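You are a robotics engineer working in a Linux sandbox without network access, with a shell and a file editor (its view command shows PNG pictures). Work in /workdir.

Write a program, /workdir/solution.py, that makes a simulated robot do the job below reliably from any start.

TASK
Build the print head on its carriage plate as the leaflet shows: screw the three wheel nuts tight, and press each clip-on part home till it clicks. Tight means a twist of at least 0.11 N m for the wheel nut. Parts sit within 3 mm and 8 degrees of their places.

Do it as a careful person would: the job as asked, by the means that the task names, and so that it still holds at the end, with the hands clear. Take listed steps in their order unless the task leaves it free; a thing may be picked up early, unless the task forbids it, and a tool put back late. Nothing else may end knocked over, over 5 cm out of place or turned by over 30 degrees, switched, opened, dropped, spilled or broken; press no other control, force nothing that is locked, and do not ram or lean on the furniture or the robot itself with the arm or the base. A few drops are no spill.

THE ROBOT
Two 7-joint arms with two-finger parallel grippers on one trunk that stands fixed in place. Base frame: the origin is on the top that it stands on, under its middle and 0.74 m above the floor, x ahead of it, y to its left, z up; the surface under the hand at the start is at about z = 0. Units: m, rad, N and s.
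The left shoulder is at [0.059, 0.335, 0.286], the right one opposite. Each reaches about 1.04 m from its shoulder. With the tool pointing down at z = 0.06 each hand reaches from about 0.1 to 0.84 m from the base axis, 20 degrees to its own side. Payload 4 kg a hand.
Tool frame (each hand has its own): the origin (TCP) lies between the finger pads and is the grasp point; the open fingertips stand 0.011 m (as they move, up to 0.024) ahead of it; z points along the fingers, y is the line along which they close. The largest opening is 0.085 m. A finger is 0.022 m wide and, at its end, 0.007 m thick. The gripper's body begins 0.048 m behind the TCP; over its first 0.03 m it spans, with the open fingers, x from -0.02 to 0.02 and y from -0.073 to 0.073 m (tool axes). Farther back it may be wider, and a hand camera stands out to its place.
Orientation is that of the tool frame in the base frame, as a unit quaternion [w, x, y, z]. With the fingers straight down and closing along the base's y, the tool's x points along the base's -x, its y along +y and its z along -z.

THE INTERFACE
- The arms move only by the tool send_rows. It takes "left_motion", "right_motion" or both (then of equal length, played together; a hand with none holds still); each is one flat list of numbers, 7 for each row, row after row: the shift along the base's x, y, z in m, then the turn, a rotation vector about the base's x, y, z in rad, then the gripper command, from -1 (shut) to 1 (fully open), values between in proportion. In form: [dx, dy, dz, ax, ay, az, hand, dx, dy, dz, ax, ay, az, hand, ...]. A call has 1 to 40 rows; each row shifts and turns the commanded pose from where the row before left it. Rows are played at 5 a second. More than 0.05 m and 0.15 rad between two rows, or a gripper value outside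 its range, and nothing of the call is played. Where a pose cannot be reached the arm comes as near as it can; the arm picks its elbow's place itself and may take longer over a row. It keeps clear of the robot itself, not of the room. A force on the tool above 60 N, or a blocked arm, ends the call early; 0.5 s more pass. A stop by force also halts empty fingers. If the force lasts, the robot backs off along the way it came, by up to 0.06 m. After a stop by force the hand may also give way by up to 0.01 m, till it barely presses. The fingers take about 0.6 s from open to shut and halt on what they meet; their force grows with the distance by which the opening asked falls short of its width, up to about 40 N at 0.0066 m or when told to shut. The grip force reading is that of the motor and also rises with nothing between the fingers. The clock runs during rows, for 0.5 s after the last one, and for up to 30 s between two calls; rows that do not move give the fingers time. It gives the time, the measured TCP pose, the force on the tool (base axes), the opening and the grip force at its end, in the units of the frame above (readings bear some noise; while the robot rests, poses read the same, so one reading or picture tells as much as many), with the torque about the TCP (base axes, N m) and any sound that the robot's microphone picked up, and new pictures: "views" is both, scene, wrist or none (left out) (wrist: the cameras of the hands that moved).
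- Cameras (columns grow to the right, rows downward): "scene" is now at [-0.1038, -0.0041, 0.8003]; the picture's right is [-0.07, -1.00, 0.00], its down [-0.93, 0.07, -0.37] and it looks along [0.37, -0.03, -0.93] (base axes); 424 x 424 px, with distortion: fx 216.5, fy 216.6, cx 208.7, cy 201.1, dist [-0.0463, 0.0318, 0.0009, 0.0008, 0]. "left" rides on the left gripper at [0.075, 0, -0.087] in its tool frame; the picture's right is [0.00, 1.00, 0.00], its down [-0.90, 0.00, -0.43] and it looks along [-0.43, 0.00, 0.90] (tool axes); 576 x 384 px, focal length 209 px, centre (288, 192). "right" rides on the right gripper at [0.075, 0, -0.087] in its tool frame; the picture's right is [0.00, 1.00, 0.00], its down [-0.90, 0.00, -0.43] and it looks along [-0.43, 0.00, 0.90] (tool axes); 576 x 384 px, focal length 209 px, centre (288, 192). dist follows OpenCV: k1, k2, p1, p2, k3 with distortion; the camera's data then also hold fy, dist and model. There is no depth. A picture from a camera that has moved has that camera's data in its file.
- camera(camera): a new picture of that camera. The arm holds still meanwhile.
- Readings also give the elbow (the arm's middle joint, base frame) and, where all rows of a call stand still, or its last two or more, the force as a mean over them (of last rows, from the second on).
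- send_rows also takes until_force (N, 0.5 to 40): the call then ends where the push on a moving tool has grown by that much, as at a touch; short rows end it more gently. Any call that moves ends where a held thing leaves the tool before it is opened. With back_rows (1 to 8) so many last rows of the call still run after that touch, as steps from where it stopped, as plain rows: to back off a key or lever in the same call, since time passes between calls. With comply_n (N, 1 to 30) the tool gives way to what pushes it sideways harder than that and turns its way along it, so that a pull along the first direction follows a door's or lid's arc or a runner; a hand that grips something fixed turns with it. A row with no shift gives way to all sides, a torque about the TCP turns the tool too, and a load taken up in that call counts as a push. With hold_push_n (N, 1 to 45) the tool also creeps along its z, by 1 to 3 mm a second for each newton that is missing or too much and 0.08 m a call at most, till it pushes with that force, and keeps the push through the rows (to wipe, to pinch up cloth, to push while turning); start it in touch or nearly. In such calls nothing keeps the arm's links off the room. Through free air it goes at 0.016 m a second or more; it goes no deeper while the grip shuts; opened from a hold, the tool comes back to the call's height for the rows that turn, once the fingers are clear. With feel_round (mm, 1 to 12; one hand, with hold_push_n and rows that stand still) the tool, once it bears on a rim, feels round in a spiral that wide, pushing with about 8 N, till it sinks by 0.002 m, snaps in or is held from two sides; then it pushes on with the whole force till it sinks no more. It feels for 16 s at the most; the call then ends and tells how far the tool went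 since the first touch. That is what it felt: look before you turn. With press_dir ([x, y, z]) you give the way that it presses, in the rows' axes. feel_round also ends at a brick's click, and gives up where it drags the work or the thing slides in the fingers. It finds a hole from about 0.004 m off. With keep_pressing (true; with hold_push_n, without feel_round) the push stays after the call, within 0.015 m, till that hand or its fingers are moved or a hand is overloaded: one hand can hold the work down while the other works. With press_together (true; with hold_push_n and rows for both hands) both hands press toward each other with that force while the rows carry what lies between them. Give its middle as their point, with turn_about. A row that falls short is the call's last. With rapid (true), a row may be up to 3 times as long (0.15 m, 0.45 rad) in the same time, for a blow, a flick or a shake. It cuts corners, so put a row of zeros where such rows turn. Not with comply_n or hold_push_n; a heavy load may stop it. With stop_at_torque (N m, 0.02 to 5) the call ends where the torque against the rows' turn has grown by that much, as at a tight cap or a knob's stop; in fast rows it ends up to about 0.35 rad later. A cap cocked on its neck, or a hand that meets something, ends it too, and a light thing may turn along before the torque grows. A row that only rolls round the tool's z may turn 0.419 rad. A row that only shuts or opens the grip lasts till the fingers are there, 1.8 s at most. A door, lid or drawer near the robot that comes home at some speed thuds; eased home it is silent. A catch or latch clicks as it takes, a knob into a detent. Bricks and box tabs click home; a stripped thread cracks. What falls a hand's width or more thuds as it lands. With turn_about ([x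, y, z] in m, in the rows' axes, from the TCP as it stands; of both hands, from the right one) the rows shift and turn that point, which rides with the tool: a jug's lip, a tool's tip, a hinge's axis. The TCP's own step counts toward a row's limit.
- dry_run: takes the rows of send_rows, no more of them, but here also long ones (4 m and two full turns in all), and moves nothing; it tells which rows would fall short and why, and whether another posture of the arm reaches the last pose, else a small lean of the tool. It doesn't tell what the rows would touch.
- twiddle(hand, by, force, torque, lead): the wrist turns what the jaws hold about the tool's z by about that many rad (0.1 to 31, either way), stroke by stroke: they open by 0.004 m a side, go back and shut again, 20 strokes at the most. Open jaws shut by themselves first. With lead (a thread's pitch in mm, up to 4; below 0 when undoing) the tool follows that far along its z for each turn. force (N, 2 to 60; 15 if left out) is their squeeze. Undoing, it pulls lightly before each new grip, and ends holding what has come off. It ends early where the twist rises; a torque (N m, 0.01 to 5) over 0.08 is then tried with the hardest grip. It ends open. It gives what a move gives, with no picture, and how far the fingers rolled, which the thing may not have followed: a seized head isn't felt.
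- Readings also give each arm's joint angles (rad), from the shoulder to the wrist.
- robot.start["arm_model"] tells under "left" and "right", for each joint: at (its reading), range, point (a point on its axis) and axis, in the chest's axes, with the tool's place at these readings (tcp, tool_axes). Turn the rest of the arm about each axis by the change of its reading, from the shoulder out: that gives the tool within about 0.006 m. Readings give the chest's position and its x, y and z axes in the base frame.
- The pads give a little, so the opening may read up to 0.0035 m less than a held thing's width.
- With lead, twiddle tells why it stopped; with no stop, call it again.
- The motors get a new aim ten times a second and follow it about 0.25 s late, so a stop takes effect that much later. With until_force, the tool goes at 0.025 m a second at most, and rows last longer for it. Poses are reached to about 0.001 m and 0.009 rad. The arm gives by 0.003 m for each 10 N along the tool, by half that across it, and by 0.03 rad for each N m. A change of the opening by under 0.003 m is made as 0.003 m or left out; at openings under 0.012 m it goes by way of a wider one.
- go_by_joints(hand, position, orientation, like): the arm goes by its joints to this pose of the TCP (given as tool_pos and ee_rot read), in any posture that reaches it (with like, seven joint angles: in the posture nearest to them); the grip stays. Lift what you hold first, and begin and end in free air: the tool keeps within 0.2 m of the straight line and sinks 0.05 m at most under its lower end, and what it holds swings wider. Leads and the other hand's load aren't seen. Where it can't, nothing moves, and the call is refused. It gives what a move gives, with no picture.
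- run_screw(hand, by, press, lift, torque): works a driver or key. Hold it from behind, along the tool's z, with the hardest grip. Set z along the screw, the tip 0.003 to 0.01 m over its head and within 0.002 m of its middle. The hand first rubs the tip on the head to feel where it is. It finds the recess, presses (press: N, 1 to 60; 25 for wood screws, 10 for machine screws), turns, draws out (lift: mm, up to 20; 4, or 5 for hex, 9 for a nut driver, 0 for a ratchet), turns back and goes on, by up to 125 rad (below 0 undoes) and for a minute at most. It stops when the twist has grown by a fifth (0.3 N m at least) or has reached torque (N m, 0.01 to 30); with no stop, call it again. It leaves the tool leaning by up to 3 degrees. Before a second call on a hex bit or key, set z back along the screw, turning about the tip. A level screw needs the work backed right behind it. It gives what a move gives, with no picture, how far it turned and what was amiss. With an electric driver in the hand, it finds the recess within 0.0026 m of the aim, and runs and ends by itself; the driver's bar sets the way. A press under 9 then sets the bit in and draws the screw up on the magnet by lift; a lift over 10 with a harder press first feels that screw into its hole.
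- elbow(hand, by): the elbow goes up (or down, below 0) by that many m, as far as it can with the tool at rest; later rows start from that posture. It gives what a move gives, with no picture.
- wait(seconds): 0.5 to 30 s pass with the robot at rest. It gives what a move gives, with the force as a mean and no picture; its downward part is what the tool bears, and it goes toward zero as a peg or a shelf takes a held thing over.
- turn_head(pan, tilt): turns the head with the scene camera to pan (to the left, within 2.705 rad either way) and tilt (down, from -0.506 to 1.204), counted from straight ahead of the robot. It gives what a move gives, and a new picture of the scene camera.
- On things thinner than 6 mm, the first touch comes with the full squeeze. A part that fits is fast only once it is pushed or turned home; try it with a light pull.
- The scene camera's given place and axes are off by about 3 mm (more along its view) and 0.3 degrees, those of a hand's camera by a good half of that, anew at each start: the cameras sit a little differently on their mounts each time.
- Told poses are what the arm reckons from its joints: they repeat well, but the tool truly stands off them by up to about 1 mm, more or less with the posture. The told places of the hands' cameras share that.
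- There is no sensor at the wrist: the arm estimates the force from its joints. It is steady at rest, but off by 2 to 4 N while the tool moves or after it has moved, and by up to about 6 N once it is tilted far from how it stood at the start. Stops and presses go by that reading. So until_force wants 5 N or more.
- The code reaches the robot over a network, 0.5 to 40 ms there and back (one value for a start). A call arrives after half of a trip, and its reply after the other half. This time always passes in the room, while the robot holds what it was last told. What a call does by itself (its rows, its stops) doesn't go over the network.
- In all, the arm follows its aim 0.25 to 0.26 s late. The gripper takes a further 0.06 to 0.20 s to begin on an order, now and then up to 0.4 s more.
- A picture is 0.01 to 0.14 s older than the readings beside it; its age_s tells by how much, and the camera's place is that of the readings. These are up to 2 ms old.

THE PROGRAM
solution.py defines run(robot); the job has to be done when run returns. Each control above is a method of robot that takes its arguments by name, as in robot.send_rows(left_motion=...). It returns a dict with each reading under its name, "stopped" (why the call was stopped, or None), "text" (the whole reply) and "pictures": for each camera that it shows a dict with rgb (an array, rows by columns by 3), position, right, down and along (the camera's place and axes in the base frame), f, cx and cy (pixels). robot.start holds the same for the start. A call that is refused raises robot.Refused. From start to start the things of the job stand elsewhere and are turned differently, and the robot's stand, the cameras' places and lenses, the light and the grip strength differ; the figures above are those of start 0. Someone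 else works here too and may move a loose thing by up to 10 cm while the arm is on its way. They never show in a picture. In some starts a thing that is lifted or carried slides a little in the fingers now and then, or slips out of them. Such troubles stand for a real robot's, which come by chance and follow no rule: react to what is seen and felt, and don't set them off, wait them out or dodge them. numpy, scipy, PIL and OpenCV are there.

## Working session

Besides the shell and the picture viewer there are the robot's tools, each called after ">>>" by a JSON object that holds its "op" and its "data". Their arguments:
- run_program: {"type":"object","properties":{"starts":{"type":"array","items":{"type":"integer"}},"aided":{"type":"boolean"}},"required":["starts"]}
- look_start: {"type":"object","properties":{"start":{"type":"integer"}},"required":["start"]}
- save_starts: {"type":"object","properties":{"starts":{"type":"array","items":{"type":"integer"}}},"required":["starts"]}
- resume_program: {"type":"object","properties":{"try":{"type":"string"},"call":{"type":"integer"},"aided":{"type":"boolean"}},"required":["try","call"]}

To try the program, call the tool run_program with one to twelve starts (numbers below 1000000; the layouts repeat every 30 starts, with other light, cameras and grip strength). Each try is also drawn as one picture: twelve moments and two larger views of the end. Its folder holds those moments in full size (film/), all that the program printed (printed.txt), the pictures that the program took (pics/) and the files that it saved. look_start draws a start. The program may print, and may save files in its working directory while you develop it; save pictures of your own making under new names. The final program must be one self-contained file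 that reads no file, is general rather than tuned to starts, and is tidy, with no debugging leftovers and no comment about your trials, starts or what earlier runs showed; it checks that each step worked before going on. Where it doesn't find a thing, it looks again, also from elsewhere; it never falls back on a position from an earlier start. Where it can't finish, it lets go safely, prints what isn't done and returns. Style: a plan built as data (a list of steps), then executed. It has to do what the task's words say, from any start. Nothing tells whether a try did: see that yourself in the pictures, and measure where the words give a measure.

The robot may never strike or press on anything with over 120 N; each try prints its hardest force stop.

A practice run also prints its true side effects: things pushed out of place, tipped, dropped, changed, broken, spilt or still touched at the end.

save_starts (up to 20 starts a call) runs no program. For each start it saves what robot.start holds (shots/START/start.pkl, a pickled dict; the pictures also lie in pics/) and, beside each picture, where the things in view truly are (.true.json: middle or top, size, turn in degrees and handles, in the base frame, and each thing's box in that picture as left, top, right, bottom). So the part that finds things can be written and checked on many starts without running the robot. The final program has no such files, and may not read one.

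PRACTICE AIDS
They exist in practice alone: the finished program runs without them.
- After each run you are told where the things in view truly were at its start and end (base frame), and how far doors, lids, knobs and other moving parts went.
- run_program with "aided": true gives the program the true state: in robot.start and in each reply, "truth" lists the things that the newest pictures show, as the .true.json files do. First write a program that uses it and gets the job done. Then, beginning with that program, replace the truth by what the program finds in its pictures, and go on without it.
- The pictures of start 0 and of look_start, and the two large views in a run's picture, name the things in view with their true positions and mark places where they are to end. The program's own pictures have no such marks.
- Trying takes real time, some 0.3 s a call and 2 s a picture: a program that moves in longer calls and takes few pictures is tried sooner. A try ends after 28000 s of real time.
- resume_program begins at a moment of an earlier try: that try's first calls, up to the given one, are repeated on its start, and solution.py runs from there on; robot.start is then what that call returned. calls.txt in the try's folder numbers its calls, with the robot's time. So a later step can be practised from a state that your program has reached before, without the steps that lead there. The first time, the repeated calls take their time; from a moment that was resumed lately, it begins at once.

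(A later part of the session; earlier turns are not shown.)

```bash
cd /workdir && ls -la . src dev && cat mk.sh
```

```text
.:
total 13348
drwxr-xr-x  9 agent agent    4096 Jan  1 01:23 .
drwxr-xr-x 22 root  root     4096 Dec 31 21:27 ..
drwxr-xr-x  2 agent agent    4096 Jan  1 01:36 dev
-rw-r--r--  1 agent agent     365 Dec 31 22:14 geo.py
-rwxr-xr-x  1 agent agent     122 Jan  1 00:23 mk.sh
drwxr-xr-x  2 agent agent    4096 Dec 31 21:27 pics
-rw-r--r--  1 agent agent  996905 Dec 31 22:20 row0a.png
-rw-r--r--  1 agent agent  706454 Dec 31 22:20 row0b.png
-rw-r--r--  1 agent agent 1084265 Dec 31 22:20 row1a.png
-rw-r--r--  1 agent agent  768827 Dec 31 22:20 row1b.png
-rw-r--r--  1 agent agent 1050042 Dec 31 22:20 row2a.png
-rw-r--r--  1 agent agent  601337 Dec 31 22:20 row2b.png
drwxr-xr-x 24 agent agent    4096 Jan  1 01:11 runs
drwxr-xr-x 32 agent agent    4096 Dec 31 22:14 shots
-rw-r--r--  1 agent agent   30223 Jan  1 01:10 solution.py
drwxr-xr-x  2 agent agent    4096 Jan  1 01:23 src
drwxr-xr-x  2 agent agent    4096 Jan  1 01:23 src_v1
drwxr-xr-x  3 agent agent    4096 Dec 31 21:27 start0
-rw-r--r--  1 agent agent     612 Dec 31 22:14 tab.py
-rw-r--r--  1 agent agent 2370868 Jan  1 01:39 v.png
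-rw-r--r--  1 agent agent 3116924 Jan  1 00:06 v2.png
-rw-r--r--  1 agent agent 2160881 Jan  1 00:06 v3.png
-rw-r--r--  1 agent agent  709814 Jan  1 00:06 v4.png

dev:
total 168
drwxr-xr-x 2 agent agent 4096 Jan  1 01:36 .
drwxr-xr-x 9 agent agent 4096 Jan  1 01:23 ..
-rw-r--r-- 1 agent agent  473 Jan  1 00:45 a1.py
-rw-r--r-- 1 agent agent 1177 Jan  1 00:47 a2.py
-rw-r--r-- 1 agent agent  173 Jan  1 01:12 a3.py
-rw-r--r-- 1 agent agent 1432 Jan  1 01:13 a4.py
-rw-r--r-- 1 agent agent  177 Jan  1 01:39 b1.py
-rw-r--r-- 1 agent agent  674 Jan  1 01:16 b2.py
-rw-r--r-- 1 agent agent 2217 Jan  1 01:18 b3.py
-rw-r--r-- 1 agent agent  933 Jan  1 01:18 b4.py
-rw-r--r-- 1 agent agent  939 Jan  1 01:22 b5.py
-rw-r--r-- 1 agent agent  968 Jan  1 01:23 b6.py
-rw-r--r-- 1 agent agent 1439 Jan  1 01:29 b7.py
-rw-r--r-- 1 agent agent 1005 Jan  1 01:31 b8.py
-rw-r--r-- 1 agent agent 1090 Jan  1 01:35 b9.py
-rw-r--r-- 1 agent agent 5177 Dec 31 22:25 base.py
-rw-r--r-- 1 agent agent 1089 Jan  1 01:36 c1.py
-rw-r--r-- 1 agent agent  459 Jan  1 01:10 chk.py
-rw-r--r-- 1 agent agent  814 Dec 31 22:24 crop.py
-rw-r--r-- 1 agent agent 2788 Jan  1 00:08 dimfit.py
-rw-r--r-- 1 agent agent 1015 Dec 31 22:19 e1.py
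-rw-r--r-- 1 agent agent 1586 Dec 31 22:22 e2.py
-rw-r--r-- 1 agent agent 3308 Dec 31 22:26 e3.py
-rw-r--r-- 1 agent agent 3505 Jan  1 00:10 fitparts.py
-rw-r--r-- 1 agent agent 1393 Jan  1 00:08 fitplate.py
-rw-r--r-- 1 agent agent 1046 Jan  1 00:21 gprof.py
-rw-r--r-- 1 agent agent  965 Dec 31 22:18 leafplane.py
-rw-r--r-- 1 agent agent  867 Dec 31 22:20 mosaic.py
-rw-r--r-- 1 agent agent  442 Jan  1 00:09 mounts22.pkl
-rw-r--r-- 1 agent agent 3156 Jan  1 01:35 off.py
-rw-r--r-- 1 agent agent  774 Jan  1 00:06 ortho.py
-rw-r--r-- 1 agent agent 3406 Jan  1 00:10 partdefs.py
-rw-r--r-- 1 agent agent  815 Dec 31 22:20 show.py
-rw-r--r-- 1 agent agent  552 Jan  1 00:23 t_ik.py
-rw-r--r-- 1 agent agent 3771 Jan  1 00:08 vis0.py
-rw-r--r-- 1 agent agent 5726 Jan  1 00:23 x1.py
-rw-r--r-- 1 agent agent 6577 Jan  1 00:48 x2.py
-rw-r--r-- 1 agent agent 1169 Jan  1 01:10 x3.py
-rw-r--r-- 1 agent agent 1016 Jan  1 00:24 xlib.py

src:
total 64
drwxr-xr-x 2 agent agent  4096 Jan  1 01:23 .
drwxr-xr-x 9 agent agent  4096 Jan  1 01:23 ..
-rw-r--r-- 1 agent agent  7400 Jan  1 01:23 a_geom.py
-rw-r--r-- 1 agent agent  7183 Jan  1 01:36 b_parts.py
-rw-r--r-- 1 agent agent  8607 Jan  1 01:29 c_fit.py
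-rw-r--r-- 1 agent agent 17040 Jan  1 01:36 d_find.py
-rw-r--r-- 1 agent agent  6928 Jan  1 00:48 e_arm.py
#!/bin/bash
cd /workdir; cat src/*.py "$@" > solution.py && python3 -c "import ast;ast.parse(open('solution.py').read())"
```

```bash
cd /workdir && cat src/a_geom.py src/b_parts.py
```

```text
"""Builds the print head on its carriage plate, in the order of the leaflet.

Lengths of shapes are given in mm, everything else in m and rad. A part's own frame is the one it has
on the finished plate: x to the right, y towards the wheels, z up, the origin under its middle.
"""
from collections import namedtuple
from dataclasses import dataclass, field
from functools import cached_property, lru_cache
from itertools import product

import cv2
import numpy as np
from scipy.optimize import linprog
from scipy.spatial import ConvexHull
from scipy.spatial.transform import Rotation

MM = 0.001
UP = np.array([0.0, 0.0, 1.0])


# ---------------------------------------------------------------- poses (4 x 4 matrices)

def turn(vector):
    return Rotation.from_rotvec(vector).as_matrix()


def turn_of(matrix):
    return Rotation.from_matrix(matrix[:3, :3]).as_rotvec()


def pose(place=(0, 0, 0), rotation=np.eye(3)):
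    result = np.eye(4)
    result[:3, :3], result[:3, 3] = rotation, place
    return result


def spin(x=0.0, y=0.0, z=0.0):
    return pose(rotation=turn([x, y, z]))


def shift(x=0.0, y=0.0, z=0.0):
    return pose((x, y, z))


def inverse(frame):
    return pose(-frame[:3, :3].T @ frame[:3, 3], frame[:3, :3].T)


def apply(frame, points):
    return np.asarray(points) @ frame[:3, :3].T + frame[:3, 3]


def twisted(frame, twist):
    """The frame after a small shift and turn, both in its own axes."""
    return frame @ pose(twist[:3], turn(twist[3:]))


def twist_between(first, second):
    step = inverse(first) @ second
    return np.r_[step[:3, 3], turn_of(step)]


def norm(vector):
    return np.linalg.norm(vector, axis=-1)


def unit(vector):
    return vector / (norm(vector)[..., None] + 1e-12)


def wrap(angle):
    return (angle + np.pi) % (2 * np.pi) - np.pi


# ---------------------------------------------------------------- shapes made of convex pieces

Piece = namedtuple("Piece", "corners paint")
Mark = namedtuple("Mark", "line normal paint", defaults=[None])     # a line on a face; with a paint, a patch


def box(x0, x1, y0, y1, z0, z1, paint):
    return Piece(MM * np.array([(x, y, z) for x in (x0, x1) for y in (y0, y1) for z in (z0, z1)]), paint)


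def prism(outline, z0, z1, paint):
    return Piece(MM * np.array([(x, y, z) for x, y in outline for z in (z0, z1)]), paint)


def circle(radius, z, at=(0, 0)):
    angles = np.linspace(0, 2 * np.pi, 25)
    return np.c_[at[0] + 1.005 * radius * np.cos(angles), at[1] + 1.005 * radius * np.sin(angles), np.full(25, z)]


def lathe(profile, paint, at=(0, 0)):
    """A round piece about z, from (radius, z) pairs."""
    return Piece(MM * np.vstack([circle(radius, z, at)[:-1] for radius, z in profile]), paint)


def lathe_y(profile, height, paint):
    """A round piece about a line along y, from (radius, y) pairs."""
    return Piece(lathe(profile, paint).corners[:, [0, 2, 1]] + MM * height * UP, paint)


def ring(radius, z, paint=None):
    """A round mark on a part's top or, at z = 0, on its underside."""
    return Mark(MM * circle(radius, z), UP if z else -UP, paint)


def oblong(x, y, z, paint=None):
    return Mark(MM * np.array([(-x, -y, z), (x, -y, z), (x, y, z), (-x, y, z), (-x, -y, z)]), UP if z else -UP, paint)


class Solid:
    """Convex pieces that can hide things and be bumped into."""

    def __init__(self, pieces):
        self.pieces = pieces
        self.hulls = [ConvexHull(piece.corners) for piece in pieces]
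        faces = [hull.equations[np.unique(hull.equations.round(5) + 0.0, axis=0, return_index=True)[1]]
                 for hull in self.hulls]
        self.planes = np.vstack(faces)
        self.firsts = np.cumsum([0] + [len(face) for face in faces[:-1]])
        self.corners = np.vstack([piece.corners for piece in pieces])
        self.middle = (self.corners.min(0) + self.corners.max(0)) / 2
        self.radius = norm(self.corners - self.middle).max()

    def gaps(self, points):
        """Distance of each point from each piece, below zero inside it."""
        return np.maximum.reduceat(points @ self.planes[:, :3].T + self.planes[:, 3], self.firsts, axis=1)

    def hides(self, points, eye, grown=-0.12 * MM):
        """Which points have a piece between them and the eye."""
        height = points @ self.planes[:, :3].T + self.planes[:, 3] - grown
        slope = (eye - points) @ self.planes[:, :3].T
        crossing = -height / np.where(np.abs(slope) < 1e-12, 1e-12, slope)
        enter = np.maximum.reduceat(np.where(slope <= -1e-12, crossing, 0), self.firsts, axis=1)
        leave = np.minimum.reduceat(np.where(slope > -1e-12, crossing, 1), self.firsts, axis=1)
        return (np.maximum(enter, 0) < np.minimum(leave, 1)).any(1)


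class Shape(Solid):
    """A solid with sample points on its edges and faces, to lay over pictures."""

    def __init__(self, pieces, marks=(), spacing=1.3 * MM):
        super().__init__(pieces)
        self.marks = marks
        self.paints = np.array([piece.paint for piece in pieces])
        edges = [edge for index in range(len(pieces)) for edge in self._edges_of(index)]
        edges += [(a, b, mark.normal, mark.normal, -1) for mark in marks for a, b in zip(mark.line, mark.line[1:])]
        rows = []
        for a, b, left, right, index in edges:
            count = max(1, round(norm(b - a) / spacing))
            rows += [np.r_[a + (b - a) * (k + 0.5) / count, unit(b - a), left, right, index, norm(b - a) / count]
                     for k in range(count)]
        rows = np.array(rows)
        owner = rows[:, 12].astype(int)
        alike = (self.paints[None] == self.paints[owner][:, None]) & (np.arange(len(pieces)) != owner[:, None])
        buried = (self.gaps(rows[:, :3]) < np.where(alike, 0.05 * MM, -0.1 * MM)).any(1) & (owner >= 0)
        rows, self.owner = rows[~buried], owner[~buried]
        self.points, self.along, self.left, self.right = (rows[:, k:k + 3] for k in (0, 3, 6, 9))
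        self.length = rows[:, 13]
        self.rounded = ((self.left * self.right).sum(1) > 0.94) & (self.owner >= 0)
        self.cloud = np.vstack([self.points[::2], self._skin(2.5 * spacing)])

    def _edges_of(self, index):
        hull = self.hulls[index]
        for face, (corners, neighbours) in enumerate(zip(hull.simplices, hull.neighbors)):
            for opposite, other in enumerate(neighbours):
                left, right = hull.equations[face, :3], hull.equations[other, :3]
                if other > face and left @ right < 0.9995:
                    a, b = hull.points[np.delete(corners, opposite)]
                    yield a, b, left, right, index

    def _skin(self, spacing):
        """Points spread evenly over the outer faces."""
        triangles = np.vstack([hull.points[hull.simplices] for hull in self.hulls])
        normals = np.vstack([hull.equations[:, :3] for hull in self.hulls])
        sides = triangles[:, 1:] - triangles[:, :1]
        total = np.cumsum(norm(np.cross(sides[:, 0], sides[:, 1])) / 2)
        chosen = np.searchsorted(total, np.arange(spacing ** 2 / 2, total[-1], spacing ** 2))
        weights = np.arange(len(chosen))[:, None] * np.array([0.75488, 0.56984]) % 1
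        weights = np.where(weights.sum(1, keepdims=True) > 1, 1 - weights, weights)
        points = triangles[chosen, 0] + np.einsum("nk,nkd->nd", weights, sides[chosen])
        return points[self.gaps(points + 0.1 * MM * normals[chosen]).min(1) > 0]


# ---------------------------------------------------------------- the parts, the board and the hand

# Where a part can be taken: the point between the pads, the axis they close along, the width there,
# and how far past the point the fingertips should reach.
Handle = namedtuple("Handle", "point axis width depth")


def handle(point, axis, width, depth=3):
    return Handle(MM * np.array(point, float), np.eye(3)["xyz".index(axis)], MM * width, MM * depth)


@dataclass(eq=False)
class Kind:
    name: str
    paint: str                  # the one to look for
    shape: Shape
    handles: list
    turns: int = 1              # how many turns about z leave it the same; 0 if it is round
    two_sided: bool = False     # whether it is the same upside down
    puzzling: bool = False      # whether only the pocket in its underside tells its sides apart

    @cached_property
    def painted(self):
        return np.vstack([piece.corners for piece in self.shape.pieces if piece.paint == self.paint])


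def both_sides(x0, x1, *rest):
    return [box(x0, x1, *rest), box(-x1, -x0, *rest)]


SPACER = Kind("spacer", "red", Shape(
    [lathe([(6, 0), (6, 10)], "red")], [ring(3.5, 10, "hollow"), ring(3.5, 0, "hollow")], 1.0 * MM),
    [handle((0, 0, 5), "x", 12)], turns=0, two_sided=True)
WHEEL = Kind("wheel", "black", Shape(
    [lathe([(9.5, 0), (12, 2.5), (12, 7.5), (9.5, 10)], "black")],
    [ring(radius, z, paint) for z in (0, 10) for radius, paint in ((8.3, "metal"), (2.9, "any"))]),
    [handle((0, 0, 5), "x", 24)], turns=0, two_sided=True)
NUT = Kind("nut", "blue", Shape(
    [lathe([(10.3, 6), (10.3, 14)], "blue"), lathe([(6, 0), (6, 6)], "blue")], [ring(2.6, 14, "hollow"), ring(3.5, 0, "hollow")]),
    [handle((0, 0, 10), "x", 20.6, 4)], turns=0)
SADDLE = Kind("saddle", "green", Shape(
    [box(-13.5, 13.5, -30, 27, 0, 7, "green"), box(-18, 18, -30, -25.2, 0, 7, "green"),
     box(-18, 18, 12.2, 27, 0, 7, "green"), *both_sides(10, 13.5, -11.5, 10, 6, 12, "green"),
     *both_sides(6.7, 13.7, 17.1, 22.1, 6, 31.6, "green")]),
    [handle((0, -1, 6), "x", 27), handle((0, -1.5, 3.5), "y", 57), handle((0, -18, 3.5), "z", 7)])
HOT_END = Kind("hot end", "red", Shape(
    [lathe_y([(11, -11), (11, 13.1)], 11, "metal"), lathe_y([(7.9, 13.1), (7.9, 18.5)], 11, "metal"),
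     lathe_y([(6, 18.5), (6, 24.6)], 11, "metal"), lathe_y([(7.9, 24.6), (7.9, 28.7)], 11, "metal"),
     box(-7.8, 7.8, -25.3, -14.8, 1, 17.7, "red"), lathe_y([(3.5, -25.3), (3.5, -28.5), (0.7, -31.2)], 11, "any")]),
    [handle((0, 1, 11), "x", 22), handle((0, -1.25, 11), "y", 59.9), handle((0, 1, 11), "z", 22)])
CLAMP = Kind("clamp", "orange", Shape(
    [box(-16.8, 16.8, -5.5, 5.5, 0, 11, "orange")], [oblong(14.3, 3.1, 0, "hollow")]),
    [handle((0, 0, 5.5), "x", 33.6, 2.5), handle((0, 0, 5.5), "y", 11, 1), handle((0, 0, 5.5), "z", 11)],
    turns=2, puzzling=True)
SHROUD = Kind("shroud", "white", Shape(
    [*both_sides(14.2, 18.2, -18.2, 18.2, 0, 31, "white"), box(-18.2, 18.2, -18.2, 18.2, 31, 37.5, "white")],
    [oblong(16, 16, 37.5), ring(13, 35.5, "any")]),
    [handle((0, 0, 28), "x", 36.4, 5), handle((0, 0, 33), "y", 36.4)], turns=2)
FAN = Kind("fan", "black", Shape(
    [box(-15, 15, -15, 15, 0, 10, "black")], [ring(6.5, 10, "orange")]),
    [handle((0, 0, 6), "x", 30, 2.5), handle((0, 0, 5), "z", 10)], turns=4)
GUARD = Kind("guard", "yellow", Shape(
    [box(-17.8, 17.8, -17.8, 17.8, 0, 8.7, "yellow")]),
    [handle((0, 0, 5), "x", 35.6, 2.5), handle((0, 0, 4.35), "z", 8.7)], turns=4)
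BLOWER = Kind("blower", "teal", Shape(
    [box(-15, 15, -15, 15, 0, 13, "black"),
     prism([(-13.5, -15), (8, -15), (-18.2, -32), (-23.8, -29.2)], 0, 9.6, "teal")], [ring(5.7, 13, "metal")]),
    [handle((12, 0, 6.5), "y", 30), handle((0, 0, 6.5), "x", 30), handle((0, 0, 6.5), "z", 13)])
PROBE = Kind("probe", "purple", Shape(
    [box(-7, 7, -14, 14, 0, 15, "purple"), lathe_y([(5, -14), (5, -20), (3.1, -24)], 8, "white"),
     lathe_y([(0.8, -24), (0.8, -32)], 8, "any")], [oblong(4.3, 9.3, 0, "hollow")]),
    [handle((0, 0, 7.5), "x", 14, -1), handle((0, 0, 7.5), "z", 15)], puzzling=True)
BELT_GRIP = Kind("belt grip", "grey", Shape(
    [box(-9, 9, -7.5, 7.5, 0, 9, "grey"), box(-9, 9, -7.5, -1, 9, 15, "grey"), box(-9, 9, 1, 7.5, 9, 15, "grey")],
    [oblong(9, 1, 15, "any"), oblong(5.3, 4.3, 0, "hollow")]),
    [handle((0, 0, 6), "y", 15, 2), handle((0, 0, 6), "x", 18, 2), handle((0, 0, 7.5), "z", 15)], turns=2)

# The board's frame has its origin in the middle of the plate's top, which lies this high over the table.
PLATE_TOP = 0.013
PLATE_HALF = (71.5, 75.5)
STUDS = [(-35, 58), (35, 58), (0, 18)]
STUD_HEIGHT = 32.5
BOSSES = [(-56, 16, 4.75, 3.75), (56, 16, 4.75, 3.75), (-50, -40, 3.75, 8.75), (50, -40, 6.75, 8.75),
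          (0, -34, 4.75, 13.75)]


def plate_shape():
    """Studs, bosses and those stretches of the plate's rim that its jig leaves free."""
    x, y = PLATE_HALF
    stretches = [[(a * x, b * 15, 0), (a * x, b * 55, 0)] for a in (1, -1) for b in (1, -1)]
    stretches += [[(b * 15, a * y, 0), (b * 52, a * y, 0)] for a in (1, -1) for b in (1, -1)]
    pieces = [box(u - w, u + w, v - d, v + d, 0, 3, "black") for u, v, w, d in BOSSES]
    pieces += [lathe([(2.5, 0), (2.5, STUD_HEIGHT)], "metal", at) for at in STUDS]
    return Shape(pieces, [Mark(MM * np.array(line), UP) for line in stretches], 1.8 * MM)


PLATE = plate_shape()
BOARD = Shape([box(-360, 360, -110, 170, -13, -4, "wood"), box(-72, 72, -76, 76, -4, 0, "metal"),
               box(-360, 360, -110, -104, -4, 0, "wood"), box(-360, 360, 164, 170, -4, 0, "wood"),
               *both_sides(354, 360, -110, 170, -4, 0, "wood"), box(-351, -229, 155, 163, -4, 21, "wood"),
               box(-78, 78, -82, 82, -4, -0.5, "grey")], spacing=3 * MM)
LEAFLET_FOOT, LEAFLET_LEAN = 0.2, 0.53       # it stands behind the board and leans back


def fingertip(opening):
    """How far the fingertips stand ahead of the TCP; they swing on links."""
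    return np.sqrt(0.05715 ** 2 - (opening / 2 - 0.0049) ** 2) - 0.032


WRIST = [lathe([(48, -260), (48, -85)], "hand"), box(30, 92, -17, 17, -122, -78, "hand")]


def hand_pieces(opening):
    tip, half = fingertip(opening) / MM, opening / 2 / MM
    pieces = [box(-22, 22, -45, 45, -85, -48, "hand")]
    for side in (1, -1):
        pad = [(7.5, 0), (11, 3.5), (11, 38), (-11, 38), (-11, 3.5), (-7.5, 0)]
        link = [(6.5, 6), (11, 6), (12.7, 10), (35, 48), (42, 65), (6.5, 48)]
        knuckle = [(half - 1, tip - 40), (half + 12, tip - 39), (half + 40, tip - 65), (66, -70), (6, -62)]
        pieces += [Piece(MM * np.array([(x, side * (half + y), tip - z) for x, z in pad for y in (0, 6.7)]), "hand"),
                   Piece(MM * np.array([(x, side * (half + y), tip - z) for x in (-8, 8) for y, z in link]), "hand"),
                   Piece(MM * np.array([(x, side * y, z) for x in (-19.5, 19.5) for y, z in knuckle]), "hand")]
    return pieces


@lru_cache(maxsize=None)
def hand_solid(millimetres, with_wrist=False):
    return Solid(hand_pieces(millimetres * MM) + WRIST * with_wrist)


COLUMN = Solid([lathe([(50, 0), (50, 330)], "robot"), lathe([(62, 0), (62, 12)], "robot")])     # the foot of an arm
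```

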